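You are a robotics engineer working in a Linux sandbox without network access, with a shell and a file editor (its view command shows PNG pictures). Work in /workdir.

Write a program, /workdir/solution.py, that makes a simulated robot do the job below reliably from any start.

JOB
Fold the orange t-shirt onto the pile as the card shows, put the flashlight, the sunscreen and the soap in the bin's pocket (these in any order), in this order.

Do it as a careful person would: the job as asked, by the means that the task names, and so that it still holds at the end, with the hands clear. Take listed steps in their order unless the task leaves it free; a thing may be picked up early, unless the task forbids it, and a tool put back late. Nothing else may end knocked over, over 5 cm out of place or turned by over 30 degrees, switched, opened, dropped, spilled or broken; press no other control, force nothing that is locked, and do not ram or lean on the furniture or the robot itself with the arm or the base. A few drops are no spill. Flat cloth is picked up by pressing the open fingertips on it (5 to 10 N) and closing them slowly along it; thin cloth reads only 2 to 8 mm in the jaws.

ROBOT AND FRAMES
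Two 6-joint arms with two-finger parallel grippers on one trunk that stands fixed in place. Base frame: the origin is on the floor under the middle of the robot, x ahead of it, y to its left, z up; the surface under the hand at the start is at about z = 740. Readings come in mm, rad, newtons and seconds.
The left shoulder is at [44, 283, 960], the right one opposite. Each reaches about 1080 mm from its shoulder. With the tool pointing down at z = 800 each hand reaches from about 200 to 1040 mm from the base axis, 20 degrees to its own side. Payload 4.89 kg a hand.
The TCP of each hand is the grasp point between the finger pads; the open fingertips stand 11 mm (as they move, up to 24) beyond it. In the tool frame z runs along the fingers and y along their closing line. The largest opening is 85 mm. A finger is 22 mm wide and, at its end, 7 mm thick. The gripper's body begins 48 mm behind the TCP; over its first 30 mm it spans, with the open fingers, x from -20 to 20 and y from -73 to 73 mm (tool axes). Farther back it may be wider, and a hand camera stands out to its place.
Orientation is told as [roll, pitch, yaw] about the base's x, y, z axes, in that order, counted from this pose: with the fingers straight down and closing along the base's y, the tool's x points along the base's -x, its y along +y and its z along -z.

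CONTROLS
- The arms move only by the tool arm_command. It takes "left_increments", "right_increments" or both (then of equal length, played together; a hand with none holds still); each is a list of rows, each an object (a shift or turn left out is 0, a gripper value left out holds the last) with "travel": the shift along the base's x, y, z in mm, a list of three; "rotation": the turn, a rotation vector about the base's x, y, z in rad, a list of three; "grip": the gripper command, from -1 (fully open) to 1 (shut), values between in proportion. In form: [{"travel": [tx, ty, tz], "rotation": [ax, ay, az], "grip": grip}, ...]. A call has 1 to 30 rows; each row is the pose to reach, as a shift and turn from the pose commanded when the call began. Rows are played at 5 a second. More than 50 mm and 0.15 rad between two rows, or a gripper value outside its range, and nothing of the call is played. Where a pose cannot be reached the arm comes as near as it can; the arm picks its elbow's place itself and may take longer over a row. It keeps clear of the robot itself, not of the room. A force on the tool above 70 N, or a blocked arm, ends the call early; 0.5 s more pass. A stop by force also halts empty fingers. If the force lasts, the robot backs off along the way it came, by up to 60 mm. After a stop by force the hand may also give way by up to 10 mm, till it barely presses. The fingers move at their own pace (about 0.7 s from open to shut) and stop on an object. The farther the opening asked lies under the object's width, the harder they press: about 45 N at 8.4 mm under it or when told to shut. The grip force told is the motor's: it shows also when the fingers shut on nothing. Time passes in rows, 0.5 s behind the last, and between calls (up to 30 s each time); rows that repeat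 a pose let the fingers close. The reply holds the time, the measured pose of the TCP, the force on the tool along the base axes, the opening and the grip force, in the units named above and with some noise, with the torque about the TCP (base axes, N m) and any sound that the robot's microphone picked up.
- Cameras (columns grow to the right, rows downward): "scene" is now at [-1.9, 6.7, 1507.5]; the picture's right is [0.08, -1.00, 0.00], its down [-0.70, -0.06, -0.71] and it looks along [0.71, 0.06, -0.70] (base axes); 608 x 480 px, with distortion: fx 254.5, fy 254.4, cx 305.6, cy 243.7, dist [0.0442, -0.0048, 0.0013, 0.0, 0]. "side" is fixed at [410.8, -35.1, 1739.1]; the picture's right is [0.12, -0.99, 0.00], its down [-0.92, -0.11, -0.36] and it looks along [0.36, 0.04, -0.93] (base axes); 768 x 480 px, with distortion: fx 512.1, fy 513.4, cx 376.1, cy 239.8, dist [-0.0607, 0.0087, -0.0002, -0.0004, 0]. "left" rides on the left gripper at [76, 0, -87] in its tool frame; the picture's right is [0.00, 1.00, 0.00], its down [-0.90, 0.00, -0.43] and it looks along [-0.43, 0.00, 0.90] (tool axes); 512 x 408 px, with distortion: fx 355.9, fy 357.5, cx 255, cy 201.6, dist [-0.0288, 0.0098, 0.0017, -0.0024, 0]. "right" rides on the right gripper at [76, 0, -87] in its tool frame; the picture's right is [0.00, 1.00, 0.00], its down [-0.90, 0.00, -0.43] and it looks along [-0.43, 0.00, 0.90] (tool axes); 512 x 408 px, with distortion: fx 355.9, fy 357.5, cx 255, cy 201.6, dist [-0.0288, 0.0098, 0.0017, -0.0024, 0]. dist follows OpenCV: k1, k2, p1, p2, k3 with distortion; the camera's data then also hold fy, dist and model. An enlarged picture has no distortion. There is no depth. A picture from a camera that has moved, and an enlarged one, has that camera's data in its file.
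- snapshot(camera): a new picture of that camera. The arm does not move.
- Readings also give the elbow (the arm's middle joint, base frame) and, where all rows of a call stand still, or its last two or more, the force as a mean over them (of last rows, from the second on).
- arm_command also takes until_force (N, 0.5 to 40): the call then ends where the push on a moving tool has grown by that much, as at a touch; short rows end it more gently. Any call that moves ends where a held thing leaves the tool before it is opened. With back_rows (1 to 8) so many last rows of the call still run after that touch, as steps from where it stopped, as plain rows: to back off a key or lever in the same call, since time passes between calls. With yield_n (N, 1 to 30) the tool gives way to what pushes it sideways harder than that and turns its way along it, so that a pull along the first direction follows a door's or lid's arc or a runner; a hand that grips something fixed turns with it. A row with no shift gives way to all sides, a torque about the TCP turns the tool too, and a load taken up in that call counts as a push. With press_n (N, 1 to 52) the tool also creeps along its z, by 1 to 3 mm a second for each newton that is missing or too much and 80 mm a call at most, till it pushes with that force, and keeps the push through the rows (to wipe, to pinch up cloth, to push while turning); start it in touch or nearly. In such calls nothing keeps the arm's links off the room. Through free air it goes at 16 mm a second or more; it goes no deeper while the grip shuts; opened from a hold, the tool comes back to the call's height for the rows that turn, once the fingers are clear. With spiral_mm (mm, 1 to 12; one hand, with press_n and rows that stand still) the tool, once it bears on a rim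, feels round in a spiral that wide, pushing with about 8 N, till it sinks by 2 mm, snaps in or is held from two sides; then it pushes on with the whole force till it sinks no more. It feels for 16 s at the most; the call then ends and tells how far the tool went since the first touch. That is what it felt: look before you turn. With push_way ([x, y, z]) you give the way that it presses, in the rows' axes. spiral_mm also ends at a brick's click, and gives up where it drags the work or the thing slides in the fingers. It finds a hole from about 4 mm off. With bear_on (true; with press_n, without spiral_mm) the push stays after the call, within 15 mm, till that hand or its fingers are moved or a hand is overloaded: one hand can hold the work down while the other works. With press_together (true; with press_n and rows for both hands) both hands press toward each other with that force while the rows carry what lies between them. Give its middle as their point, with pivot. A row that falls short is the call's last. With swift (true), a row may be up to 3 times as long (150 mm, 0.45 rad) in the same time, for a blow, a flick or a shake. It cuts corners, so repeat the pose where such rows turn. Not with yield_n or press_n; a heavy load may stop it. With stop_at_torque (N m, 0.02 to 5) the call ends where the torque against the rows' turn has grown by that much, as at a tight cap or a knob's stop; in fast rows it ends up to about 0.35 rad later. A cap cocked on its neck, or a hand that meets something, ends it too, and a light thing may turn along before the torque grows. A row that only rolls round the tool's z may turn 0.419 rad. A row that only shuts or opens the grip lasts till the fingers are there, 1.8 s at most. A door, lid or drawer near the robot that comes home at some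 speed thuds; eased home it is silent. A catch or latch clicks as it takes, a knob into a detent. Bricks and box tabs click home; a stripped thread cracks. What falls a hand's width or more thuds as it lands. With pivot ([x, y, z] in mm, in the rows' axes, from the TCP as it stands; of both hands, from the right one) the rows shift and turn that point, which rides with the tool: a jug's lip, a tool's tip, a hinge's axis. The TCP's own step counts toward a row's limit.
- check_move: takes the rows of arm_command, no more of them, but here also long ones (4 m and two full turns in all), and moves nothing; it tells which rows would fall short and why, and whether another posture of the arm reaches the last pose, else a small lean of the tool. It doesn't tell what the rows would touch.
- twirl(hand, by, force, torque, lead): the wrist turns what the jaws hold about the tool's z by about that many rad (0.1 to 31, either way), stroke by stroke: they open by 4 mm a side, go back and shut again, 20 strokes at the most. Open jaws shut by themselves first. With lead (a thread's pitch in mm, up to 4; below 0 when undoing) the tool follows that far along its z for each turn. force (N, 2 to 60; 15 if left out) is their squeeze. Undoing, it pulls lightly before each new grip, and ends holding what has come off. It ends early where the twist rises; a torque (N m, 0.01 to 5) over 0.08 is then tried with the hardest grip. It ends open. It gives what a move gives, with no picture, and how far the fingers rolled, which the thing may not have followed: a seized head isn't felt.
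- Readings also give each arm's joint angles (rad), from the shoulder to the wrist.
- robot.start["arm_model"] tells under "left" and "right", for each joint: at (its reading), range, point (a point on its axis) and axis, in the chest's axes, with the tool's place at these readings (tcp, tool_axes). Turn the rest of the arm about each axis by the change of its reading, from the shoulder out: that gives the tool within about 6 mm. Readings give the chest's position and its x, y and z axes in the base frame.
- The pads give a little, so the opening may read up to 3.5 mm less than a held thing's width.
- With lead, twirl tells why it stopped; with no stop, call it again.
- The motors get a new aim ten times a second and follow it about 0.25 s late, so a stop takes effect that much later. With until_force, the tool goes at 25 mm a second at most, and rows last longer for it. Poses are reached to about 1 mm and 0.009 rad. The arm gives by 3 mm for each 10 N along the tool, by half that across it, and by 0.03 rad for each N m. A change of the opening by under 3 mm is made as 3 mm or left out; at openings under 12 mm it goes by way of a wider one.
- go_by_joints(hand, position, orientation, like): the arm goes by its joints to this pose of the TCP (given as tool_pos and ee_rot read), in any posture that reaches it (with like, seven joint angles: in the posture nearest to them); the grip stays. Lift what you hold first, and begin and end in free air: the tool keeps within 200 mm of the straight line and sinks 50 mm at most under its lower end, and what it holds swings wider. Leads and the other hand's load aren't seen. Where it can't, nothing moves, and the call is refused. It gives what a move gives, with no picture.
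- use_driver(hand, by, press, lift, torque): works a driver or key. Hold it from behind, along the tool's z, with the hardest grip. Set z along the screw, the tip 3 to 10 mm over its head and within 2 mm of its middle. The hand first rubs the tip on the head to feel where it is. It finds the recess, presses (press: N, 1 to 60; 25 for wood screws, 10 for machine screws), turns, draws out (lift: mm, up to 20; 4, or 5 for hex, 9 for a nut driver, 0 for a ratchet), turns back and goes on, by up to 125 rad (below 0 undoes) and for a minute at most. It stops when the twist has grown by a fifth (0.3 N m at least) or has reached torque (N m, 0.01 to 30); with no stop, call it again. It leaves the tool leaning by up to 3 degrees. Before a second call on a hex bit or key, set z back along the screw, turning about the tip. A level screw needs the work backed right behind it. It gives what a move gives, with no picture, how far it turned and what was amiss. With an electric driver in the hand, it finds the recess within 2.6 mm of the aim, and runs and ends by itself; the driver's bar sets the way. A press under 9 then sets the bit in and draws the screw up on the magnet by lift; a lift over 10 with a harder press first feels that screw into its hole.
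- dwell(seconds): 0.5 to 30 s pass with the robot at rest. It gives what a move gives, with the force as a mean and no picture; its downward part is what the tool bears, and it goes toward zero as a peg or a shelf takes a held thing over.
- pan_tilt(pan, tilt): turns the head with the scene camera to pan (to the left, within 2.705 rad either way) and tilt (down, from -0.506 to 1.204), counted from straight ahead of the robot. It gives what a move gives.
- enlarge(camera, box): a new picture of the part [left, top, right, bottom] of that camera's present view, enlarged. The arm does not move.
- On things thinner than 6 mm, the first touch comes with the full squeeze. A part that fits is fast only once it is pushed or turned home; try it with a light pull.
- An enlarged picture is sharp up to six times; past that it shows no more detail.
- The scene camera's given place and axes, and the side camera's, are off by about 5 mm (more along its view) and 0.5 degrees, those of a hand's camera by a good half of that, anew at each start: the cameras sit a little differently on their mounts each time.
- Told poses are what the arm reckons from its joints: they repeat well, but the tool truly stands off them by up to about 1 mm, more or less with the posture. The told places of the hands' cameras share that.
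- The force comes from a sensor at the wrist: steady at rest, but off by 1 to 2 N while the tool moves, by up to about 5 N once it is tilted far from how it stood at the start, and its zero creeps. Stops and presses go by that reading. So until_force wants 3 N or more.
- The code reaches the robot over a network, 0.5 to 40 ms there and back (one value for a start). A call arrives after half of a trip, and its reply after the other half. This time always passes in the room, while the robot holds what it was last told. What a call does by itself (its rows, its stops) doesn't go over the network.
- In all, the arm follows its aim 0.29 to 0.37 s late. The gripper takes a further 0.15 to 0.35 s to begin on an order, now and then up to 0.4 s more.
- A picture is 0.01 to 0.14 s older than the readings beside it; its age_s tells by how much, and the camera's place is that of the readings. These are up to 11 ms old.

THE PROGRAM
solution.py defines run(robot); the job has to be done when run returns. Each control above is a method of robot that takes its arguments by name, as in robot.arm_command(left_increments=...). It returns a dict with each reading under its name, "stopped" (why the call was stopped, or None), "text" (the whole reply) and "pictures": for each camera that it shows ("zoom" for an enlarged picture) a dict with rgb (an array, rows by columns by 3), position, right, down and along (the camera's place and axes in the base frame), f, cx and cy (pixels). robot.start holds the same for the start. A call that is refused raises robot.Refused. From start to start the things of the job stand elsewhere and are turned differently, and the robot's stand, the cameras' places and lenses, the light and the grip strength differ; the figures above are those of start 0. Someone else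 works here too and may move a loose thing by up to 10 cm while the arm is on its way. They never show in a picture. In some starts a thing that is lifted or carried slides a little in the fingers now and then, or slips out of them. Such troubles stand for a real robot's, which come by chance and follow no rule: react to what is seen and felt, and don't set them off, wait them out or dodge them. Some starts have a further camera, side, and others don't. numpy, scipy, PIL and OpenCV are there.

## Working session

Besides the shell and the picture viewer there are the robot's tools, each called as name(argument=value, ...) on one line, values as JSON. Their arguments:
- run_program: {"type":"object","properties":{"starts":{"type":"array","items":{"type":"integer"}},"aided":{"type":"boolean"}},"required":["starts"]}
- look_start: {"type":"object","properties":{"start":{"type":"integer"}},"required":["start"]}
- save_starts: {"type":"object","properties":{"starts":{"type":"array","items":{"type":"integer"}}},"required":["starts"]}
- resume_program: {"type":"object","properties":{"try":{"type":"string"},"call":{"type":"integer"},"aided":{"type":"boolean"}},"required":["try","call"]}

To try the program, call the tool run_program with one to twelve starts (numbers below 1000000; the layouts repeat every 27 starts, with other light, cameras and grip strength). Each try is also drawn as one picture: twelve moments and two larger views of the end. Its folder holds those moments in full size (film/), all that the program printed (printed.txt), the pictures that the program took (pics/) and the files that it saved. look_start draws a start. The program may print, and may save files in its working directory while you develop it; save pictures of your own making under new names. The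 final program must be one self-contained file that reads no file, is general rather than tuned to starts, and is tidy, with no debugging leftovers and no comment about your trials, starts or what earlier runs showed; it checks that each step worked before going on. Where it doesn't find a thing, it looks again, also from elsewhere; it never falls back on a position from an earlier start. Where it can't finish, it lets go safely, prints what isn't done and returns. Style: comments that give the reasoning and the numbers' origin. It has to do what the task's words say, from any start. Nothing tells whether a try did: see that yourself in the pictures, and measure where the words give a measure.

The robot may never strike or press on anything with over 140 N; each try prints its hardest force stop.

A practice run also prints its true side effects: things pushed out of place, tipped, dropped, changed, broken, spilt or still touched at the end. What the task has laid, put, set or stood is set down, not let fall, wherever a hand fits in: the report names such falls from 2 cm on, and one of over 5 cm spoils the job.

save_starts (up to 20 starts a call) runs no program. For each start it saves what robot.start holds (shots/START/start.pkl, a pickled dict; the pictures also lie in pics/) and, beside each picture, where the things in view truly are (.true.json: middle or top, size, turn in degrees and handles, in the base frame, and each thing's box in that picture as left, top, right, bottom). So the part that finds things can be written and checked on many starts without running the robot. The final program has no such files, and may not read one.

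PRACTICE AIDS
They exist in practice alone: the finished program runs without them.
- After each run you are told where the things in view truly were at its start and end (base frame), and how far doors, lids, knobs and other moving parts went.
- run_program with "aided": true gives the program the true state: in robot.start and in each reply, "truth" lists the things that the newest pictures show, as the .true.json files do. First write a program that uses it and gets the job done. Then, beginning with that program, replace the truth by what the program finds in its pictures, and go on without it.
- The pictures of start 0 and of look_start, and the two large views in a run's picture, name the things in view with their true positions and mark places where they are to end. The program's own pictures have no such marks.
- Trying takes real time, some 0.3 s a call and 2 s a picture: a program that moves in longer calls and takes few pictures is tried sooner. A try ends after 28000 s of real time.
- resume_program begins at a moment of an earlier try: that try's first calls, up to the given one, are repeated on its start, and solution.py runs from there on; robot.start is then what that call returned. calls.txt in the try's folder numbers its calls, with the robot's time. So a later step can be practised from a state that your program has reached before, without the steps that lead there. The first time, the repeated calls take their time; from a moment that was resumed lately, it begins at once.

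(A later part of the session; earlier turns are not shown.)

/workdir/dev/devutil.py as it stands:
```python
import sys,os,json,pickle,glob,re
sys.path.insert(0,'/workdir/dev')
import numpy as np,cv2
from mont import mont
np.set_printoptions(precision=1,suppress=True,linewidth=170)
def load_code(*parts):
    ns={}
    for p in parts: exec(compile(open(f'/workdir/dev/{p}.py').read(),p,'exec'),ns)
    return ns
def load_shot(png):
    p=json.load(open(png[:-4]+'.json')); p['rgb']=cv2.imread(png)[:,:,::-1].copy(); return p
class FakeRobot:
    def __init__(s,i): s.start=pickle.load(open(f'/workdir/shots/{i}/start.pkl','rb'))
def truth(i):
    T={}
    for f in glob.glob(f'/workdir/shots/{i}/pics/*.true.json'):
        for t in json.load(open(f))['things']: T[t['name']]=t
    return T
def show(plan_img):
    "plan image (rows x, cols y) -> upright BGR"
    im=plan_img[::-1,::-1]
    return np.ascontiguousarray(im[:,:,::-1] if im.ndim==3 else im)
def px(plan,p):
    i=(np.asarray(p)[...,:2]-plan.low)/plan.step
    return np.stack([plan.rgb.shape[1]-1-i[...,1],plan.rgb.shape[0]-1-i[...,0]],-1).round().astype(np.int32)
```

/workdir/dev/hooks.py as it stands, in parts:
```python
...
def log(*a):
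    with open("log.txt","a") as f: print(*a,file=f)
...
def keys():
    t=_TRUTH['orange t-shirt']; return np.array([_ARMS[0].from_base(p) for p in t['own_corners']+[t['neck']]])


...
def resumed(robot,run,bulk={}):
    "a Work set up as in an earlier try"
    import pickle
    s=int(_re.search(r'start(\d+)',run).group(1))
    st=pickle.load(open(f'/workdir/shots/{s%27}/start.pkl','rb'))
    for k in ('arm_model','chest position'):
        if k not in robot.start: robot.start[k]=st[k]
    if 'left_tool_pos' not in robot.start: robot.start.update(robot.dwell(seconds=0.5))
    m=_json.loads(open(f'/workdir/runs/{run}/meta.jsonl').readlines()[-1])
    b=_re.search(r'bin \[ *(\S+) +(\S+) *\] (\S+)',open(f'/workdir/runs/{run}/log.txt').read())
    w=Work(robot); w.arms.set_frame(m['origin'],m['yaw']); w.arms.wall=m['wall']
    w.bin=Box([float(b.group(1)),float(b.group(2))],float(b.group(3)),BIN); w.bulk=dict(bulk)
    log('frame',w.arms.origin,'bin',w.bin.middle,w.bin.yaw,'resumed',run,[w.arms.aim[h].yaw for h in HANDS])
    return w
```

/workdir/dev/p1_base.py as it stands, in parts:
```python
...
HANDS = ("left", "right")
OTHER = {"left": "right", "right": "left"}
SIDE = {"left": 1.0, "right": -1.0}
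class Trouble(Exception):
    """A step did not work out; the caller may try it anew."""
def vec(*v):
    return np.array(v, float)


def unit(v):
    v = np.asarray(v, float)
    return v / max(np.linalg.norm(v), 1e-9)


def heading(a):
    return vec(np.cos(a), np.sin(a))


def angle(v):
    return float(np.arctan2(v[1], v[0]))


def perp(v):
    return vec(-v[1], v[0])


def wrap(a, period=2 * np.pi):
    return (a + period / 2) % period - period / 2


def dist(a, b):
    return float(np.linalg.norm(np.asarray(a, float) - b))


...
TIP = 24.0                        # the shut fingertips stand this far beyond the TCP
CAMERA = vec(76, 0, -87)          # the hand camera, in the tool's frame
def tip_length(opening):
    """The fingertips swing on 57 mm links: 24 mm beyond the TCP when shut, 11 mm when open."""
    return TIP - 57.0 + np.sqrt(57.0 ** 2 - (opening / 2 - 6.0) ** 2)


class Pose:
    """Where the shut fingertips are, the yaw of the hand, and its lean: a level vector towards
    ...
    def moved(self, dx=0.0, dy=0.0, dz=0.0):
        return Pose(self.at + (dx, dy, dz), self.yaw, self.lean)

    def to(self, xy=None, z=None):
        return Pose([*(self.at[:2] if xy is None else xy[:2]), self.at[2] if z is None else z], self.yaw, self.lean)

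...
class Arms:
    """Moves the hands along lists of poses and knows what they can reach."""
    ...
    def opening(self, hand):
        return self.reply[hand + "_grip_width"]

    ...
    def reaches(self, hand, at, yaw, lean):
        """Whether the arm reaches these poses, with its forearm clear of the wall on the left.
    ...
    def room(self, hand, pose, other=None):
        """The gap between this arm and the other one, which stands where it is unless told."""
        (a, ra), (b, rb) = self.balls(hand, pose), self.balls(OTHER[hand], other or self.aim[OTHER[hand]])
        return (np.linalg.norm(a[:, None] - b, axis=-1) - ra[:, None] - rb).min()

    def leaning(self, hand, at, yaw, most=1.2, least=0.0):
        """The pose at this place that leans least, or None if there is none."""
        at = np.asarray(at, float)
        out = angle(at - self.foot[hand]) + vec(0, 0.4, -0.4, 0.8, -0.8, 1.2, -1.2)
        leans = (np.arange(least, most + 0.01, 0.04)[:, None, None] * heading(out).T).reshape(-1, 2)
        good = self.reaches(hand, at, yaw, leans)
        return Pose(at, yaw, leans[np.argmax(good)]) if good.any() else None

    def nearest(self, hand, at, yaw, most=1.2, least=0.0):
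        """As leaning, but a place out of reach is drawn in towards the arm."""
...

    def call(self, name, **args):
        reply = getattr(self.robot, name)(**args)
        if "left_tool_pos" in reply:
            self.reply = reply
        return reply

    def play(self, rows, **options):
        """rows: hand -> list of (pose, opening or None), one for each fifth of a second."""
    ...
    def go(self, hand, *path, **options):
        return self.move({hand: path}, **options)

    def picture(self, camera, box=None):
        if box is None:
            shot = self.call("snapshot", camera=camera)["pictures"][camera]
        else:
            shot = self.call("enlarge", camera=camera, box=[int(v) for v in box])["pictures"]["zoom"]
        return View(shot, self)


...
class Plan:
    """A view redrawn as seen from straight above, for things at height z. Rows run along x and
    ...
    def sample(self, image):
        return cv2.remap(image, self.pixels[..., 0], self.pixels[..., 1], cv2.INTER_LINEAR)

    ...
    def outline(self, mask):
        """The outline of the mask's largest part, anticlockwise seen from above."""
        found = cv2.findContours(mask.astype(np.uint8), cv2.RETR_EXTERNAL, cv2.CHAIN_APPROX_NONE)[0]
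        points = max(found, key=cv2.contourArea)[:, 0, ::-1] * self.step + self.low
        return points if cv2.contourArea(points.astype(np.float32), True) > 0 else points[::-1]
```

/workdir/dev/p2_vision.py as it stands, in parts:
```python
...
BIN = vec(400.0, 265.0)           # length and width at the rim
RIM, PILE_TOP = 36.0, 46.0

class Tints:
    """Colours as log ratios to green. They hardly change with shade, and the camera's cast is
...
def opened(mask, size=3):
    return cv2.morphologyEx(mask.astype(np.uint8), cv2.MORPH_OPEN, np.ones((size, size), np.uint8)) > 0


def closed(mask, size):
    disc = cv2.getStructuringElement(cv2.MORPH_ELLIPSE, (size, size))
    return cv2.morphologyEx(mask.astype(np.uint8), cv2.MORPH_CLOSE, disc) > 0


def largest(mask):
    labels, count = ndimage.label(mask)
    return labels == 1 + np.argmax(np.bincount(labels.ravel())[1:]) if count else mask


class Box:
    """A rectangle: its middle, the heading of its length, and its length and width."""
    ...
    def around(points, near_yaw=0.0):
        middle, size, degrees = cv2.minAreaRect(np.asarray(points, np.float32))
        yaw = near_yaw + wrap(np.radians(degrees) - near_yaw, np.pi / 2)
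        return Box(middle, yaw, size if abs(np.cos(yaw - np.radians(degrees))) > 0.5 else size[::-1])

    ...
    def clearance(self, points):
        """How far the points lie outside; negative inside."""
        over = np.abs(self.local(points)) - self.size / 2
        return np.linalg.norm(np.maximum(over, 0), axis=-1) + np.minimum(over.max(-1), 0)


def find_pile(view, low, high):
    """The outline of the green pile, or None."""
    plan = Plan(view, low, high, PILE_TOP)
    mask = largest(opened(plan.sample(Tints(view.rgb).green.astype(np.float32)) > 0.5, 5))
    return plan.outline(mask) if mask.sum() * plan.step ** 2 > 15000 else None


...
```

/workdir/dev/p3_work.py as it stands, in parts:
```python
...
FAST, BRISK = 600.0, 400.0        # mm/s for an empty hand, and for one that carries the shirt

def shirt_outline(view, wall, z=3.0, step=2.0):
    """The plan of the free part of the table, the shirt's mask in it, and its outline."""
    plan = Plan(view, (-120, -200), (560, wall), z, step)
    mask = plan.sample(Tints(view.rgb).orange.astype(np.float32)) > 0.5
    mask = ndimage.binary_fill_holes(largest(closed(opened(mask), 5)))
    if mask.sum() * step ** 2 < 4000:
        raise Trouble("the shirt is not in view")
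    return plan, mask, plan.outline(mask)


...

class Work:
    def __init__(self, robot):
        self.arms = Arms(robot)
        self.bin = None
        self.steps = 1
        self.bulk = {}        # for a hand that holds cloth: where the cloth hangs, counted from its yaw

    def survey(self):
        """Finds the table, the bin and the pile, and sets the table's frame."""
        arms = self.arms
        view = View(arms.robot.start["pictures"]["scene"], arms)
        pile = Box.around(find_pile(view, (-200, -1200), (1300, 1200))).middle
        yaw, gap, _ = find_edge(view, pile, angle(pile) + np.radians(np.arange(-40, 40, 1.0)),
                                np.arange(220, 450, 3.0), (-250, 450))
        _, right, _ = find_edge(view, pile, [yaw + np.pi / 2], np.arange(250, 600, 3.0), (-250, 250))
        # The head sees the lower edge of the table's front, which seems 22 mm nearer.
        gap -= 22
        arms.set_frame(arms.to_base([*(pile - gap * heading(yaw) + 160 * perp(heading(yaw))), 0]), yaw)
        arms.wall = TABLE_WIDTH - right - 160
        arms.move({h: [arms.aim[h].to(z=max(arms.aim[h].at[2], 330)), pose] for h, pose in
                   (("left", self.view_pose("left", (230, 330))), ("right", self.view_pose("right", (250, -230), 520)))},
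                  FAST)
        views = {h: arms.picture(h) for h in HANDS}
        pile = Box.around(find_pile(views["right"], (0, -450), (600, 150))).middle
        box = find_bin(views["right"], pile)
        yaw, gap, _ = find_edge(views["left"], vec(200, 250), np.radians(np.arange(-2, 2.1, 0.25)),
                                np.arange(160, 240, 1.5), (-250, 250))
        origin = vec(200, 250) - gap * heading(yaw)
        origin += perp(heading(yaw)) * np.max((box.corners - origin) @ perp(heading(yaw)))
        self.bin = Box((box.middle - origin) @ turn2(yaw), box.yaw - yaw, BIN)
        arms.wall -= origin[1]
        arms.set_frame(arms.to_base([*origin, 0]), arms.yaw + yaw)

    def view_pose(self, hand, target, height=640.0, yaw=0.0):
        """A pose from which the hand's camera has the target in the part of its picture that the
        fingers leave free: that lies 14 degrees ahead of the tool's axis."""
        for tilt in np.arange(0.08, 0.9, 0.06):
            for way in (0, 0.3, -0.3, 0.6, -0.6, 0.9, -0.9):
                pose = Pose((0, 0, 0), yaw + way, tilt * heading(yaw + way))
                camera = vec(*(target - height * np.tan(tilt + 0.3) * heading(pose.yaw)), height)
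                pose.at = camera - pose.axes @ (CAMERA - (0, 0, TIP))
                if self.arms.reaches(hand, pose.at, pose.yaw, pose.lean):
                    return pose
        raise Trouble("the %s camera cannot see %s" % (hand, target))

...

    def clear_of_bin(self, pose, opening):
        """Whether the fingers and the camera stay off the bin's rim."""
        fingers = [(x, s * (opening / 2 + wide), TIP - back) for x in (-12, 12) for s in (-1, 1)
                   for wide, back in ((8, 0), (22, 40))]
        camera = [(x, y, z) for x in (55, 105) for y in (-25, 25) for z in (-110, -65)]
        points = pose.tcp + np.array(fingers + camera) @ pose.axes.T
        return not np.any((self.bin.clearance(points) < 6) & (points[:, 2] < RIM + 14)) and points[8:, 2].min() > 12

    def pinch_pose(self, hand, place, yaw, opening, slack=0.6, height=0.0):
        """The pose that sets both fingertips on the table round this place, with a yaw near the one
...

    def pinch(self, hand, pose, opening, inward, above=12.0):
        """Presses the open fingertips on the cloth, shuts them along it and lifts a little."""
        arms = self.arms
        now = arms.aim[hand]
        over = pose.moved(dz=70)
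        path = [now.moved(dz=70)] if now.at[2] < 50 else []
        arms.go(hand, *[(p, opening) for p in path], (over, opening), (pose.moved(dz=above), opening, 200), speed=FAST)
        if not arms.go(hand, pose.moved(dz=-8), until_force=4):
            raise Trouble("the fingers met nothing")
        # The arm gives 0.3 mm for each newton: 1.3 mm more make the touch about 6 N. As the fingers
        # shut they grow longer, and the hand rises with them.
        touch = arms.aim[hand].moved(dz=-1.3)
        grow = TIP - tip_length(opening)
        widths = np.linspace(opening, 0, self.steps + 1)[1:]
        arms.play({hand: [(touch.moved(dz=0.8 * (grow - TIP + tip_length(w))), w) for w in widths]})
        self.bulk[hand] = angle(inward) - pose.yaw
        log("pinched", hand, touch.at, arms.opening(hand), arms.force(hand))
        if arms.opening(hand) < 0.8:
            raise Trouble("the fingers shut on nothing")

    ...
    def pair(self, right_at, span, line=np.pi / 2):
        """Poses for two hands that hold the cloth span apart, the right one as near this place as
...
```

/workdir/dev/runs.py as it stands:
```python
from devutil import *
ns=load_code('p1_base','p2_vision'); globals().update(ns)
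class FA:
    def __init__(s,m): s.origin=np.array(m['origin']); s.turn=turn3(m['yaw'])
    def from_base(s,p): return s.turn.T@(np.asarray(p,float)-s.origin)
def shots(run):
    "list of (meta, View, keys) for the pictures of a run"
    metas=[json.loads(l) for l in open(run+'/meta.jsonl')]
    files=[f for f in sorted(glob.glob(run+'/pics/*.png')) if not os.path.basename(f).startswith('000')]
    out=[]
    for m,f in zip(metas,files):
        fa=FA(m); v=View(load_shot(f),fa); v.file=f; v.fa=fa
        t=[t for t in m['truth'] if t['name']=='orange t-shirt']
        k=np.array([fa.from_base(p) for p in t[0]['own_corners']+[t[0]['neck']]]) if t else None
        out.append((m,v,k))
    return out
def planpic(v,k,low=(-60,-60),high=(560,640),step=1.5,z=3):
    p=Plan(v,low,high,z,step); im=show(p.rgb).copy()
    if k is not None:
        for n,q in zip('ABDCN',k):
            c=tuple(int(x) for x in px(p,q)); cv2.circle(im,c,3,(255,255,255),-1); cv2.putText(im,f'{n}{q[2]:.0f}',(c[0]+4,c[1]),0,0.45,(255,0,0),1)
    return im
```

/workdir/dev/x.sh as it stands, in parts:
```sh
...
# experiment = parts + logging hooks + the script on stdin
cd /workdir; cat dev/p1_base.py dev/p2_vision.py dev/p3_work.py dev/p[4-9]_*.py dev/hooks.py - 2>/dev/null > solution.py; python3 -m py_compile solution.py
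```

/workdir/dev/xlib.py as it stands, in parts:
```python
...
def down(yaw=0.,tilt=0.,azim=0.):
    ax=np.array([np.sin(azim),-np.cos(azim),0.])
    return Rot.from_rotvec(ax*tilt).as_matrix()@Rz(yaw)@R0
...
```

View /workdir/view/a.png

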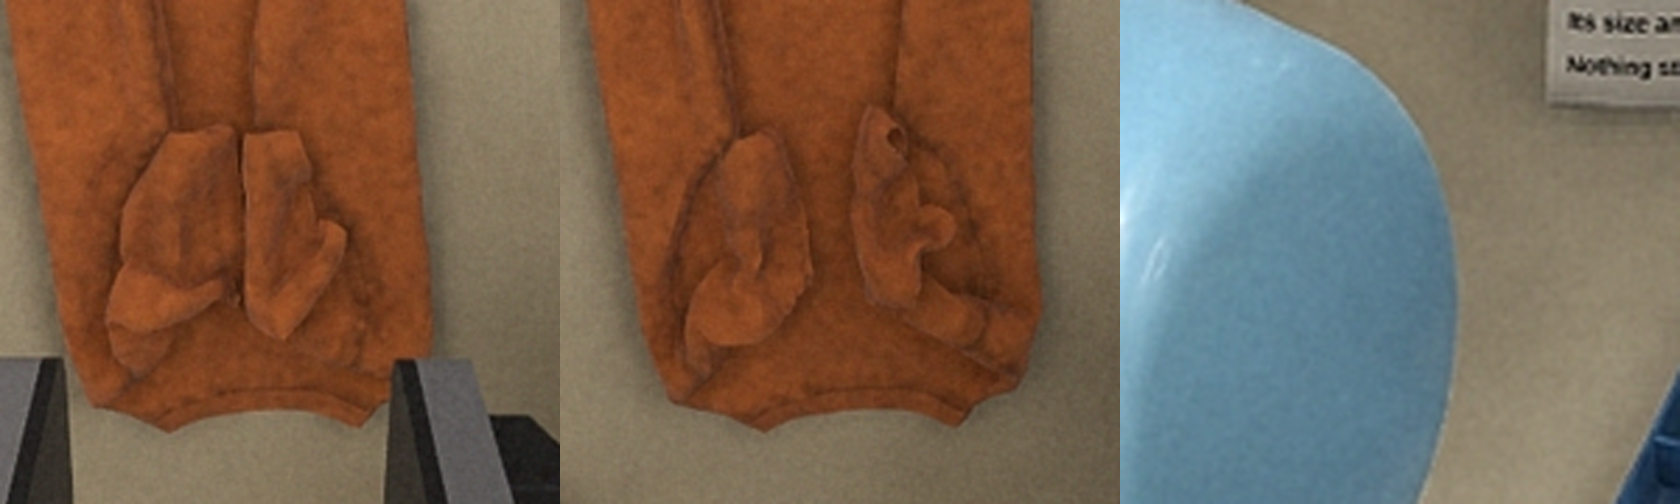

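```bash
cd /workdir/dev; mkdir -p old; cp p1_base.py p2_vision.py p3_work.py hooks.py old/
python3 - <<'EOF'
s=open('p1_base.py').read()
s=s.replace('''    def call(self, name, **args):''','''    def pair(self, places, yaws, leans, level=False):
        """Poses of both hands at these places and yaws that the arms reach without meeting, leaning
        as nearly as they can as asked; None if there are none. With level, a hand adds lean only
        about the line between its fingertips."""
        grid = np.arange(-1.4, 1.41, 0.1)
        free = np.stack(np.meshgrid(grid, grid), -1).reshape(-1, 2)
        options = {}
        for hand in HANDS:
            tried = leans[hand] + (np.arange(-0.85, 0.86, 0.05)[:, None] * heading(yaws[hand]) if level else free)
            tried = tried[(np.linalg.norm(tried, axis=1) < 1.45) & self.reaches(hand, places[hand], yaws[hand], tried)]
            cost = np.sum((tried - leans[hand]) ** 2, axis=1)
            options[hand] = [(cost[k], Pose(places[hand], yaws[hand], tried[k])) for k in np.argsort(cost)[:40]]
        both = [(a + b, left, right) for a, left in options["left"] for b, right in options["right"]]
        for _, left, right in sorted(both, key=lambda option: option[0])[:400]:
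            if self.room("left", left, right) > 8:
                return {"left": left, "right": right}
        return None

    def call(self, name, **args):''')
open('p1_base.py','w').write(s)

s=open('p2_vision.py').read()
s+='''# The shirt lying flat, measured in a picture of it: along from the middle of its hem, and across.
# The sleeves, which reach 245 mm from its middle, are left out because they lie as they fall.
LENGTH, NECK, HALF_BODY, ARMPIT = 441.0, 428.0, 152.0, 257.0
HEM_LINE = [(0, 0), (0, HALF_BODY), (ARMPIT - 30, HALF_BODY)]
TOP_LINE = [(NECK, 0), (LENGTH, 49), (410, 100)]
SEAMS = np.concatenate([np.linspace(a, b, int(dist(a, b) / 12) + 2) * (1, side) for line in (HEM_LINE, TOP_LINE)
                        for a, b in zip(line, line[1:]) for side in (1, -1)])


class Cloth:
    """The orange shirt as one view shows it, taken to lie at height z."""

    def __init__(self, view, z=3.0):
        self.plan = Plan(view, (-160, -460), (600, 720), z)
        orange = largest(closed(opened(self.plan.sample(Tints(view.rgb).orange.astype(np.float32)) > 0.5), 5))
        self.mask = ndimage.binary_fill_holes(orange)
        self.area = self.mask.sum() * self.plan.step ** 2
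        if self.area < 4000:
            raise Trouble("the shirt is not in view")
        # The print on the chest leaves holes of some 3000 mm2 in the orange.
        self.print_shows = (self.mask & ~orange).sum() * self.plan.step ** 2 > 900
        self.points = self.plan.xy[self.mask]
        self.outline = self.plan.outline(self.mask)
        self.whole = bool(self.plan.seen[ndimage.binary_dilation(self.mask, iterations=2)].all())

    def tip(self, score, reach=35.0):
        """The point of the outline that scores best, and the direction from it into the cloth."""
        ring = np.roll(self.outline, -int(np.argmax(score)), 0)
        far = np.linalg.norm(ring - ring[0], axis=1) > reach
        ahead, behind = ring[np.argmax(far)] - ring[0], ring[::-1][np.argmax(far[::-1])] - ring[0]
        return ring[0], heading(angle(ahead) + (angle(behind) - angle(ahead)) % (2 * np.pi) / 2)

    def edge(self, frame, way, at, band=8.0):
        """How far the cloth reaches in a direction (one of the frame's axes, either way), at this
        place on the frame's other axis."""
        local = frame.local(self.outline)
        near = np.abs(local[:, int(way[0] != 0)] - at) < band
        return (local[near] @ way).max() if near.any() else -np.inf

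    def body(self, yaws):
        """Fits the flat shirt's outline, starting from each of these headings. Returns its frame,
        from the hem's middle towards the collar, and how far each point of SEAMS lies inside."""
        depth = self.plan.step * (ndimage.distance_transform_edt(self.mask) - ndimage.distance_transform_edt(~self.mask))

        def misfit(p):
            return self.plan.at(depth, Box(p[:2], p[2] / 200, (0, 0)).place(SEAMS))

        fits = [optimize.least_squares(misfit, [*(self.points.mean(0) - 230 * heading(yaw)), 200 * yaw], loss="cauchy",
                                       f_scale=8, diff_step=None, jac=lambda p: np.column_stack(
                                           [(misfit(p + step) - misfit(p - step)) / 4 for step in 2 * np.eye(3)]))
                for yaw in yaws]
        best = min(fits, key=lambda fit: fit.cost).x
        return Box(best[:2], wrap(best[2] / 200), (0, 0)), misfit(best)


'''
open('p2_vision.py','w').write(s.replace("diff_step=None, ",""))

s=open('p3_work.py').read()
head=s[:s.index('def shirt_outline')]
survey=s[s.index('    def survey(self):'):s.index('    def view_pose(')]
clear=s[s.index('    def clear_of_bin('):s.index('    def pinch(self')]
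new=head+'''class Work:
    def __init__(self, robot):
        self.arms = Arms(robot)
        self.bin = self.pile = None
        self.bulk = {}        # for a hand that holds cloth: the way it leaves the fingers, counted from the yaw

'''+survey.replace('''        arms.wall -= origin[1]
''','''        self.pile = Box(self.bin.place((53, 0)), self.bin.yaw, PILE)
        arms.wall -= origin[1]
''')+'''    def view_pose(self, hand, target, height=620.0, yaw=0.0):
        """A pose from which the hand's camera has the target amid the part of its picture that the
        fingers leave free: that lies 0.34 rad ahead of the tool's axis."""
        for tilt in np.arange(0.06, 0.9, 0.06):
            for way in (0, 0.3, -0.3, 0.6, -0.6, 0.9, -0.9):
                pose = Pose((0, 0, 0), yaw + way, tilt * heading(yaw + way))
                camera = vec(*(target - height * np.tan(tilt + 0.34) * heading(pose.yaw)), height)
                pose.at = camera - pose.axes @ (CAMERA - (0, 0, TIP))
                if self.arms.reaches(hand, pose.at, pose.yaw, pose.lean):
                    return pose
        raise Trouble("the %s camera cannot see %s" % (hand, target))

    def rise(self, hand, z=130.0):
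        """The waypoint that takes a low hand straight up, clear of everything on the table."""
        now = self.arms.aim[hand]
        return self.arms.nearest(hand, now.to(z=max(z, now.at[2])).at, now.yaw, 1.45, np.linalg.norm(now.lean))

    def rest_pose(self, hand):
        """High up in front of its own shoulder, out of the other arm's way."""
        foot, across = self.arms.foot[hand], unit(self.arms.foot[hand] - self.arms.foot[OTHER[hand]])[:2]
        ahead = -SIDE[hand] * perp(across)
        return self.arms.nearest(hand, (*(foot[:2] + 520 * ahead), 400), angle(ahead))

    def look(self, target, height=620.0, hand="left", yaw=0.0):
        """A view of the target by this hand's camera, with its fingers open. The other hand goes to
        rest unless it holds something."""
        pose = self.view_pose(hand, vec(*target), height, yaw)
        paths = {hand: [(self.rise(hand), 85.0), pose, pose]}
        other = OTHER[hand]
        if other not in self.bulk and dist(self.arms.aim[other].at, self.rest_pose(other).at) > 20:
            paths[other] = [self.rise(other), self.rest_pose(other)]
        self.arms.move(paths, FAST)
        return self.arms.picture(hand)

'''+clear.replace('''        arms = self.arms
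        turn, flip, tilt''','''        arms = self.arms
        if place[0] < 6:
            return None
        turn, flip, tilt''')+'''    def touch(self, hand, pose, deeper):
        """Goes down from over this pose till the fingers bear on something. Returns the pose that
        presses a little deeper: the arm gives 0.3 mm for each newton."""
        if not self.arms.go(hand, pose.moved(dz=-10), until_force=4):
            raise Trouble("the fingers met nothing")
        return self.arms.aim[hand].moved(dz=-deeper)

    def pinch(self, poses, opening, inward, above=12.0, deeper=1.3):
        """Presses the open fingertips of each hand on the cloth, with about 6 N, and shuts them
        along it. inward is the way from there into the cloth."""
        arms = self.arms
        arms.move({h: [(self.rise(h, 70), opening), (pose.moved(dz=70), opening), (pose.moved(dz=above), opening, 200)]
                   for h, pose in poses.items()}, FAST)
        pressed = {h: self.touch(h, pose, deeper) for h, pose in poses.items()}
        # The fingers grow longer as they shut, and the hand rises with them.
        arms.play({h: [(pose.moved(dz=0.8 * (TIP - tip_length(opening))), 0.0)] for h, pose in pressed.items()})
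        for hand, pose in poses.items():
            self.bulk[hand] = angle(inward) - pose.yaw
        self.check_hold()

    def pinch_tip(self, hand, tip, inward, above=12.0):
        place = tip + 17 * inward
        pose = self.pinch_pose(hand, place, angle(inward), 40.0, 1.2, PILE_TOP * (self.pile.clearance(place) < -10))
        if pose is None:
            raise Trouble("the %s hand cannot get at the shirt" % hand)
        self.pinch({hand: pose}, 40.0, inward, above)

    def check_hold(self):
        # Cloth reads 1.7 mm or more in the jaws, and empty jaws 0.
        for hand in self.bulk:
            if self.arms.opening(hand) < 0.8:
                raise Trouble("the %s hand has no hold of the shirt" % hand)

    def carry(self, waypoints, speed):
        """Moves the hands that hold the cloth. Each waypoint gives a pose for each of them."""
        stopped = self.arms.move({h: [point[h] for point in waypoints] for h in waypoints[0]}, speed)
        if stopped:
            raise Trouble("the move was stopped: %s" % stopped)
        self.check_hold()

    def let_go(self, hands, away=(0.0, 0.0)):
        """Opens just enough to free the cloth, and fully once the fingers have drawn off it."""
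        arms = self.arms
        arms.move({h: [(arms.aim[h], 26.0), (arms.aim[h].moved(*away, 20), 26.0), (arms.aim[h].moved(*away, 45), 50.0)]
                   for h in hands})
        for hand in hands:
            self.bulk.pop(hand, None)

    def yaw_for(self, hand, way):
        """The yaw at which the held cloth leaves the fingers towards this heading."""
        plane = angle(self.arms.aim[hand].at - self.arms.foot[hand])
        return plane + np.clip(wrap(way - self.bulk[hand] - plane), -2.5, 2.5)

    def edge_pair(self, middle, line, span, lean=(0.0, 0.0), level=False):
        """Poses of both hands on an edge of the cloth that runs, from the right hand to the left,
        along the heading line. The jaws shut across the edge, and the cameras are on the outside."""
        places = {h: vec(*middle) + (*(SIDE[h] * span / 2 * heading(line)), 0) for h in HANDS}
        return self.arms.pair(places, {"right": line, "left": line - np.pi}, dict.fromkeys(HANDS, vec(*lean)), level)

    def slide(self, start, goal, facing, turn=0.0, height=0.0):
        """Presses the open fingertips on the cloth at start, side by side across the heading facing,
        and slides it to goal while turning it. Cloth holds on the pads and on itself better than on
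        what it lies on, so it follows as one piece."""
        arms = self.arms
        part = np.linspace(0, 1, 7)
        places = start + part[:, None] * (goal - start)
        for tilt in sorted(np.arange(-0.8, 0.81, 0.1), key=abs):
            z = height + 11 * abs(np.sin(tilt)) - (TIP - tip_length(85.0)) * np.cos(tilt)
            for hand in HANDS:
                for yaw in sorted(facing + np.pi * np.arange(-2, 3), key=lambda yaw: abs(yaw + turn / 2)):
                    path = [Pose((*p, z), y, tilt * heading(y)) for p, y in zip(places, yaw + part * turn)]
                    ends = [path[0].moved(dz=80), path[-1].moved(dz=40)]
                    if all(arms.reaches(hand, p.at, p.yaw, p.lean) for p in path + ends):
                        return self.press_along(hand, path)
        raise Trouble("no hand can slide the shirt there")

    def press_along(self, hand, path):
        arms, other = self.arms, OTHER[hand]
        paths = {hand: [(self.rise(hand), 85.0), path[0].moved(dz=80), (path[0].moved(dz=22), 85.0, 200)]}
        if dist(arms.aim[other].at, self.rest_pose(other).at) > 20:
            paths[other] = [self.rise(other), self.rest_pose(other)]
        arms.move(paths, FAST)
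        dz = self.touch(hand, path[0], 2.2).at[2] - path[0].at[2]
        path = [pose.moved(dz=dz) for pose in path]
        arms.go(hand, *path, path[-1], path[-1].moved(dz=40), speed=130)


'''
open('p3_work.py','w').write(new)
s=open('p2_vision.py').read()
s=s.replace("RIM, PILE_TOP = 36.0, 46.0","PILE = vec(229.0, 189.0)          # length and width of the folded shirts in it\nRIM, PILE_TOP = 36.0, 46.0")
open('p2_vision.py','w').write(s)
EOF
cat > p4_shirt.py <<'EOF'
# ----------------------------------------------------------------------------------------------
# The shirt
# ----------------------------------------------------------------------------------------------

FREE = vec(235.0, 270.0)          # the middle of the free part of the table, left of the bin
HALF_FOLDED = 91.0                # the side folds lie this far from the shirt's middle
HOLD = 140.0                      # between two hands on the edge of the folded shirt
P = dict(t_open=45.0, t_inset=9.0, t_tilt=0.25, t_deep=3.0, iron=0, knock=0)


class Folding(Work):
    def hang(self, place, span, line=np.pi / 2, lean=0.0, inward=0.0):
        """Poses of two hands that hold corners of the shirt span apart along the heading line, the
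        right one at this place or as near it as both arms reach. The cloth leaves each hand
        towards the other, turned by inward towards the far side."""
        arms = self.arms
        yaws = {"right": self.yaw_for("right", line - inward), "left": self.yaw_for("left", line - np.pi + inward)}
        for back in range(0, 300, 10):
            right = vec(*place) - (back * np.sign(place[0]), 0, 0)
            places = {"right": right, "left": right + (*(span * heading(line)), 0)}
            poses = arms.pair(places, yaws, {h: lean * unit((places[h] - arms.foot[h])[:2]) for h in HANDS})
            if poses:
                return poses
        raise Trouble("the arms cannot hold the shirt there")

    def lifted(self):
        return {h: self.rise(h, self.arms.aim[h].at[2] + 90) for h in HANDS}

    def first_tip(self, cloth):
        """Where to take the shirt first. A point of the collar is best: the point farthest from it
        is then a corner of the hem. On a heap, the tip that sticks out most is the best guess."""
        frame, inside = cloth.body(np.arange(8) * np.pi / 4)
        if np.mean(np.abs(inside) < 15) > 0.6:
            # The left collar point of a shirt that lies face down brings the print towards the robot.
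            score = -np.linalg.norm(cloth.outline - frame.place((LENGTH, -49 if cloth.print_shows else 49)), axis=1)
        else:
            score = (np.linalg.norm(cloth.outline - cloth.points.mean(0), axis=1)
                     - 0.3 * np.maximum(cloth.outline[:, 0] - 330, 0) - np.maximum(70 - self.bin.clearance(cloth.outline), 0))
        return cloth.tip(score - 3 * np.maximum(25 - cloth.outline[:, 0], 0))

    def take_hem(self):
        """Gets a corner of the hem into each hand."""
        arms = self.arms
        self.pinch_tip("left", *self.first_tip(Cloth(self.look(FREE), 10)), above=30)

        # Hung from that tip, the shirt is 490 mm long. Its lowest point lands where the right hand
        # reaches well, and the rest is laid out from there in a line.
        land, way = vec(40, 40), unit(vec(0.45, 0.9))
        now, yaw = arms.aim["left"], self.yaw_for("left", angle(-way))
        path = [arms.nearest("left", (*(land + s * way), z), yaw, 0.9)
                for s, z in ((0, 490), (0, 490), (40, 450), (170, 330), (310, 200), (440, 60))]
        up = arms.nearest("left", (*(0.7 * now.at[:2] + 0.3 * land), 300), now.yaw)
        self.carry([{"left": pose} for pose in (up, *path)], BRISK)
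        cloth = Cloth(self.look((130, 120), 430, "right", 0.6))
        self.pinch_tip("right", *cloth.tip(np.linalg.norm(cloth.outline - path[-1].at[:2], axis=1)))

        # Now it hangs from its diagonal, with the hem's other corner lowest. Laid down away from
        # the robot, that corner comes to lie on top and nearest.
        span, line = dist(arms.aim["left"].at, arms.aim["right"].at) + 10, 1.35
        path = [self.hang((x, 40, z), span, line, lean) for x, z, lean in
                ((50, 290, 0.2), (50, 290, 0.2), (90, 220, 0.3), (170, 140, 0.5), (250, 70, 0.7))]
        self.carry([self.lifted(), *[self.hang((100, 20, 340), span)] * 3], BRISK)
        self.carry(path, 300)
        self.carry([{"left": arms.aim["left"].moved(dx=30, dz=-45)}], 225)
        self.let_go(["left"])
        cloth = Cloth(self.look((230, 320), 640))
        self.pinch_tip("left", *cloth.tip(cloth.outline @ heading(line + np.pi / 2 + 0.4)))

    def lay_out(self):
        """Lays the shirt, which both hands hold by the hem, flat on the table with the hem nearest."""
        arms = self.arms
        span = 255.0          # the hem, less the corners in the fingers and a little slack
        self.carry([self.lifted(), *[self.hang((100, 70, 470), span - 10, lean=0.3, inward=0.8)] * 4], BRISK)
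        # The collar lands as far off as the hands reach; they then sink and draw back, so that the
        # cloth is pulled smooth as it settles. The hem ends up hanging over the table's edge.
        far = self.hang((440, 50, 430), span, 1.3, inward=0.8)
        x = far["right"].at[0]
        self.carry([far] * 5, 225)
        self.carry([self.hang((max(x - back, -110), y, z), span, line, inward=0.8) for back, y, z, line in
                    ((5, 52, 385, 1.3), (40, 60, 345, 1.33), (130, 85, 255, 1.42), (230, 100, 160, 1.5),
                     (320, 105, 80, 1.57), (390, 105, 15, 1.57))], 225)
        self.let_go(HANDS)
        # Towed by the collar, all of it comes on the table.
        points = Cloth(self.look(FREE)).points
        collar = points[points[:, 0] > points[:, 0].max() - 45].mean(0)
        start = vec(points[:, 0].max() - 35, collar[1])
        if start[0] < 30:
            raise Trouble("the shirt has slid off the table")
        self.slide(start, vec(LENGTH - 35 + 28, 265), 0.0)

    def spread(self):
        """Spreads the shirt face down. Returns how it then looks, and its frame."""
        self.take_hem()
        for _ in range(3):
            self.lay_out()
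            cloth = Cloth(self.look(FREE))
            frame, inside = cloth.body([-0.3, 0.0, 0.3])
            if cloth.print_shows:
                raise Trouble("the shirt lies face up")
            # A corner that is turned in does no harm, as the sides are to be folded anyway.
            kept = np.abs(SEAMS[:, 1]) < HALF_FOLDED
            if np.mean(np.abs(inside) < 15) > 0.7 and np.mean(np.abs(inside[kept]) < 15) > 0.85:
                return cloth, frame
            if np.mean(np.abs(inside) < 30) < 0.6:
                break
            for hand in HANDS:
                self.pinch_tip(hand, *cloth.tip(cloth.outline @ heading(frame.yaw + SIDE[hand] * 0.75 * np.pi)))
        raise Trouble("the shirt does not lie flat")

    def turn_in(self, moves, frame):
        """Pinches the side edge of the cloth and turns it over: moves is a list of one or two pairs
        of places, from and to. Returns False, without moving, if the hands cannot do that."""
        arms = self.arms
        for hands in ([("right", "left"), ("left", "right")] if len(moves) == 2 else [("left",), ("right",)]):
            poses = {h: self.pinch_pose(h, start, frame.yaw, 30.0, 0.3) for h, (start, _) in zip(hands, moves)}
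            if None in poses.values():
                continue
            arcs = {h: [arms.leaning(h, (*(poses[h].at[:2] + s * (end - start)), z), poses[h].yaw, 0.9,
                                     np.linalg.norm(poses[h].lean)) for s, z in arc(dist(start, end), 11.0)]
                    for h, (start, end) in zip(hands, moves)}
            if any(None in path for path in arcs.values()):
                continue
            waypoints = [dict(zip(hands, point)) for point in zip(*arcs.values())]
            if len(hands) == 2 and min(arms.room("left", p["left"], p["right"]) for p in [poses] + waypoints) < 5:
                continue
            inward = unit(moves[0][1] - moves[0][0])
            self.pinch(poses, 30.0, inward)
            self.carry(waypoints, 150)
            if P["knock"]:
                arms.move({h: [(arms.aim[h], 26.0), (arms.aim[h].moved(*(30 * inward), 0), 26.0, 100)] for h in hands})
            self.let_go(hands, 6 * inward)
            return True
        return False

    def fold_sides(self, cloth, frame):
        """Folds the sides and sleeves in. Returns the strip that is left."""
        def move(along, side, target, shift=0.0):
            out = cloth.edge(frame, vec(0, side), along) - 14
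            return frame.place((along, side * out)), frame.place((along + shift, side * min(2 * target - out, out - 25)))

        for _ in range(7):
            stations = np.arange(16, 410, 8.0)
            over = {side: np.array([cloth.edge(frame, vec(0, side), v) for v in stations]) - HALF_FOLDED for side in (1, -1)}
            if max(o.max() for o in over.values()) < 14:
                return Box.around(cloth.outline, frame.yaw)
            try:
                for side, out in over.items():
                    sleeve = stations[np.argmax(out - 0.8 * np.maximum(np.abs(stations - 305) - 10, 0))]
                    if out[0] > 30 and out[stations == sleeve] > 30:
                        if self.turn_in([move(16, side, HALF_FOLDED), move(sleeve, side, HALF_FOLDED + 1)], frame):
                            continue
                        # With one hand, the hem's corner goes first and folds on a slant, 20 mm up the
                        # shirt, so that it does not drag the sleeve; the sleeve then straightens the fold.
                        self.turn_in([move(16, side, HALF_FOLDED + 1, 20)], frame)
                        self.turn_in([move(sleeve, side, HALF_FOLDED + 1, 8)], frame)
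                    elif out.max() >= 14:
                        self.turn_in([move(stations[np.argmax(ndimage.uniform_filter1d(out, 3))], side, HALF_FOLDED)], frame)
            except Trouble as trouble:
                print("folding a side:", trouble)
                self.let_go(list(self.bulk))
            cloth = Cloth(self.look(frame.place((LENGTH / 2, 0))), 6)
        raise Trouble("the sides will not stay in")

    def fold_in_half(self, strip):
        """Folds the hem up to the shoulders. Returns the packet."""
        arms = self.arms
        # The right hand does not reach the collar, so the strip is slid next to the bin, and then
        # drawn back by its hem as far as is needed.
        def within_reach(y, x):
            poses = self.edge_pair((x, y + 20, 20), np.pi / 2, HOLD)
            return poses and max(np.linalg.norm(pose.lean) for pose in poses.values()) < 0.75

        y, pull = min(((y, pull) for y in range(115, 160, 10) for pull in range(40, 201, 20)
                       if within_reach(y, LENGTH - 20 - pull)), key=lambda c: c[1] - 2 * c[0], default=(115, 200))
        self.slide(strip.place((-10, 0)), vec(strip.size[0] / 2 + 8, y), strip.yaw, -strip.yaw)
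        cloth = Cloth(self.look((FREE[0], y)), 4)
        strip = Box.around(cloth.outline)
        ends = [strip.place((14 - cloth.edge(strip, vec(-1, 0), u, 12), u)) for u in (-HOLD / 2, HOLD / 2)]
        hem, line = np.mean(ends, 0), angle(ends[1] - ends[0])
        poses = self.edge_pair((*hem, 0), line, HOLD, level=True)
        if poses is None:
            raise Trouble("the hands cannot get at the hem")
        ahead = heading(strip.yaw)
        self.pinch(poses, 32.0, ahead, deeper=2.2)

        def at(place, z, lean=0.0, turn=0.0):
            poses = self.edge_pair((*place, z), line + turn, HOLD, lean * ahead)
            if poses is None:
                raise Trouble("the arms cannot carry the hem there")
            return poses

        # Drawn back 40 mm above the table, the cloth sags and follows 12 mm farther than the hands.
        start, reach = hem + (12 - pull) * ahead, strip.size[0] - 52
        rising = [at(start + (s * reach - 12) * ahead, z, 0.6 * s) for s, z in arc(reach, 20.0)[1:4]]
        self.carry([at(hem - 25 * ahead, 30), at(start, 40), *rising], 200)

        # Any slack at one hand has turned the strip on the way. With the hem upright, both hand
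        # cameras see where the collar has come to lie.
        frame = Box(start + reach / 2 * ahead, strip.yaw, (0, 0))
        top = frame.place(np.mean([self.collar_end(arms.picture(h), frame) for h in HANDS], 0))
        turn = wrap(angle(top - start) - strip.yaw)
        goal = top - 38 * heading(strip.yaw + turn)
        falling = [at(frame.middle + (2 * s - 1) * (goal - frame.middle), z, 0.3 - 1.2 * (s - 0.5), turn)
                   for s, z in arc(reach, 20.0)[4:]]
        self.carry(falling, 200)
        self.let_go(HANDS, 8 * ahead)
        packet = Box.around(Cloth(self.look(goal - 80 * ahead, 450), 8).outline, strip.yaw + turn)
        if np.any(np.abs(packet.size - PILE) > 40):
            raise Trouble("the folded shirt measures %s" % packet.size.round())
        return packet

    @staticmethod
    def collar_end(view, frame):
        """The middle of the strip's far end, in a frame on the line along which it is being folded.
        The upright half hides what lies within 90 mm of that line."""
        plan = Plan(view, frame.middle - 330, frame.middle + 330, 5.0)
        local = frame.local(plan.xy)
        mask = largest(opened(plan.sample(Tints(view.rgb).orange.astype(np.float32)) > 0.5) & (local[..., 0] > 90))
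        if mask.sum() < 1000:
            raise Trouble("the collar is not in view")
        along, across = local[mask].T
        end = along.max()
        return end, np.percentile(across[(along < end - 35) & (along > end - 75)], (1, 99)).mean()

    def lay_on_pile(self, packet):
        """Takes the packet by its fold and lays it on the pile, turned over."""
        # Turned by a good quarter, its fold lies where both hands get at it.
        line = 0.4
        self.slide(packet.middle, vec(130, 195), packet.yaw, line + np.pi / 2 - packet.yaw, 10.0)
        self.pile = Box.around(find_pile(self.look(self.pile.middle, 450), (0, -450), (600, 150)), self.bin.yaw)
        cloth = Cloth(self.look((130, 195), 450), 6)
        packet = Box.around(cloth.outline, line + np.pi / 2)
        ends = [packet.place((P["t_inset"] - cloth.edge(packet, vec(-1, 0), u, 12), u)) for u in (HOLD / 2, -HOLD / 2)]
        fold, line, inward = np.mean(ends, 0), angle(ends[1] - ends[0]), heading(packet.yaw)
        # Leaning, the outer finger is on the table while the inner one is on the 10 mm thick packet.
        poses = self.edge_pair((*fold, 3), line, HOLD, P["t_tilt"] * inward, level=True)
        if poses is None:
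            raise Trouble("the hands cannot get at the fold")
        self.pinch(poses, P["t_open"], inward, above=20, deeper=P["t_deep"])

        def at(place, z, line, lean=(0, 0)):
            for back in range(0, 60, 10):
                poses = self.edge_pair((place[0] - back, place[1], z), line, HOLD, lean)
                if poses:
                    return poses
            raise Trouble("the arms cannot carry the shirt there")

        # The collar lands just beyond the pile's far edge, and is drawn into place as the hands
        # come down on the near edge.
        pile, length = self.pile, packet.size[0]
        far, across, ahead = PILE[0] / 2, pile.yaw + np.pi / 2, heading(pile.yaw)
        path = [at(fold + 25 * inward, 110, line), at(fold + 35 * inward, length + 100, line),
                at((fold + pile.middle) / 2, length + 100, (line + across) / 2)]
        path += [at(pile.place((x, 0)), z, across, lean * ahead) for x, z, lean in (
            (far - 20, length + 90, 0.4), (far + 5, length + 65, 0.5), (far + 5, length + 65, 0.5), (far, length + 40, 0.5),
            (far - 35, length + 10, 0.5), (far - 110, length - 45, 0.5), (45 - far, 105, 0.6), (16 - far, 60, 0.7))]
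        self.carry(path[:6], 200)
        self.carry(path[6:], 150)
        self.let_go(HANDS, -20 * ahead)

    def square_up(self):
        """Slides the folded shirt till it lies square on the pile."""
        for _ in range(3):
            cloth = Cloth(self.look(self.pile.middle, 450), PILE_TOP + 8)
            packet = Box.around(cloth.outline, self.pile.yaw)
            if dist(packet.middle, self.pile.middle) < 5 and abs(packet.yaw - self.pile.yaw) < 0.04:
                break
            self.slide(packet.middle, self.pile.middle, packet.yaw, self.pile.yaw - packet.yaw, PILE_TOP + 10)
        if P["iron"]:
            for side in (1, -1):
                pose = self.pinch_pose("left", self.pile.place((15, side * 45)), self.pile.yaw + np.pi / 2, 50.0, 0.8, PILE_TOP)
                self.arms.go("left", (pose.moved(dz=70), 50.0), pose.moved(dz=25), speed=FAST)
                self.arms.go("left", pose.moved(dz=-5), until_force=15)
            Cloth(self.look(self.pile.middle, 450), PILE_TOP + 8)

    def fold_shirt(self):
        self.lay_on_pile(self.fold_in_half(self.fold_sides(*self.spread())))
        self.square_up()


def arc(length, end_height):
    """The path on which an edge is turned over onto a place length away: the part of the way, and
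    the height. It is flatter than a half circle, so that the cloth under it is never pulled."""
    return [((1 - np.cos(a)) / 2, end_height * (1 - np.cos(a)) / 2 + 0.4 * length * np.sin(a))
            for a in np.linspace(0, np.pi, 9)[1:]]


EOF
python3 - <<'EOF'
s=open('/workdir/dev/hooks.py').read()
s=s.replace("w=Work(robot)","w=Folding(robot)").replace("w.bulk=dict(bulk)","w.bulk=dict(bulk); w.pile=Box(w.bin.place((53,0)),w.bin.yaw,PILE)")
s+='''
def _wrap(cls,name,after):
    f=getattr(cls,name)
    def g(*a,**k):
        r=f(*a,**k); after(r,*a,**k); return r
    setattr(cls,name,staticmethod(g) if isinstance(cls.__dict__.get(name),staticmethod) else g)
_wrap(Cloth,'body',lambda r,c,y:log('  body',r[0].middle,round(r[0].yaw,2),'fit15 %.2f fit30 %.2f kept %.2f'%(np.mean(abs(r[1])<15),np.mean(abs(r[1])<30),np.mean(abs(r[1][abs(SEAMS[:,1])<91])<15)),'print',c.print_shows,'area',c.area))
_wrap(Cloth,'tip',lambda r,c,s:log('  tip',r[0],r[1],'to keys',np.linalg.norm(keys()[:,:2]-r[0],axis=1).round() if _TRUTH else ''))
_wrap(Box,'around',lambda r,*a:log('  box',r.middle,round(r.yaw,3),r.size))
_wrap(Folding,'collar_end',lambda r,v,f:log('  collar',np.array(r),f.place(r)))
_wrap(Work,'survey',lambda r,w:log('frame',w.arms.origin,w.arms.yaw,'wall',w.arms.wall,'bin',w.bin.middle,w.bin.yaw))
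'''
open('/workdir/dev/hooks.py','w').write(s)
EOF
cat > t_fit.py <<'EOF'
from runs import *
import time
for run,idx in (('009_start0',None),('008_start1',None)):
  for m,v,k in shots('/workdir/runs/'+run):
    if m['cam'] in('left','right'):
        try: c=Cloth(v)
        except Trouble as e: print(m['n'],e); continue
        t=time.time(); f,ins=c.body(np.arange(8)*np.pi/4)
        print(run,m['n'],f.middle,round(f.yaw,2),np.mean(abs(ins)<15).round(2),np.mean(abs(ins)<30).round(2),np.mean(abs(ins[abs(SEAMS[:,1])<91])<15).round(2),c.print_shows,c.whole,c.area,round(time.time()-t,2),None if k is None else (k[:2,:2].mean(0),k[4,:2]))
EOF
python3 t_fit.py
```

```text
009_start0 5 [180.9  87.8] 0.94 0.55 0.67 0.53 False True 84208.0 0.14 (array([160.2,  94.4]), array([359.7, 439.3]))
009_start0 24 [-79.4 229.4] -0.06 0.58 0.61 0.58 False False 115520.0 0.1 (array([ -9.9, 222.9]), array([353. , 204.3]))
009_start0 30 [ 22.8 226.6] 0.1 1.0 1.0 1.0 False True 137764.0 0.14 (array([ 30.1, 224.8]), array([462.2, 270. ]))
008_start1 2 [393.  123.9] -3.1 0.29 0.39 0.42 False True 36144.0 0.1 (array([307.7, 183.9]), array([331.1, 273.8]))
008_start1 3 [233.9 117.1] 1.05 0.28 0.33 0.32 False False 19800.0 0.12 (array([307.7, 183.9]), array([331.1, 273.8]))
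008_start1 5 [283.1 258.7] -0.46 0.3 0.42 0.24 False True 36372.0 0.11 (array([324.7, 200. ]), array([348.1, 289.9]))
008_start1 11 [208.7 189.6] 2.75 0.39 0.54 0.42 False True 51052.0 0.11 (array([97.7, 78.9]), array([237.6, 419.3]))
008_start1 20 [156.9  92.9] 2.03 0.45 0.64 0.42 False True 79776.0 0.12 (array([136.2,  83.8]), array([ 41.7, 450.1]))
008_start1 30 [324.8 286.1] -2.87 0.53 0.65 0.37 False False 90292.0 0.12 (array([-19.1, 257.9]), array([310.6, 187. ]))
008_start1 36 [ 33.3 232.4] -0.04 0.67 0.84 0.74 False True 114144.0 0.13 (array([ 27.4, 244.2]), array([445.7, 211.5]))
```

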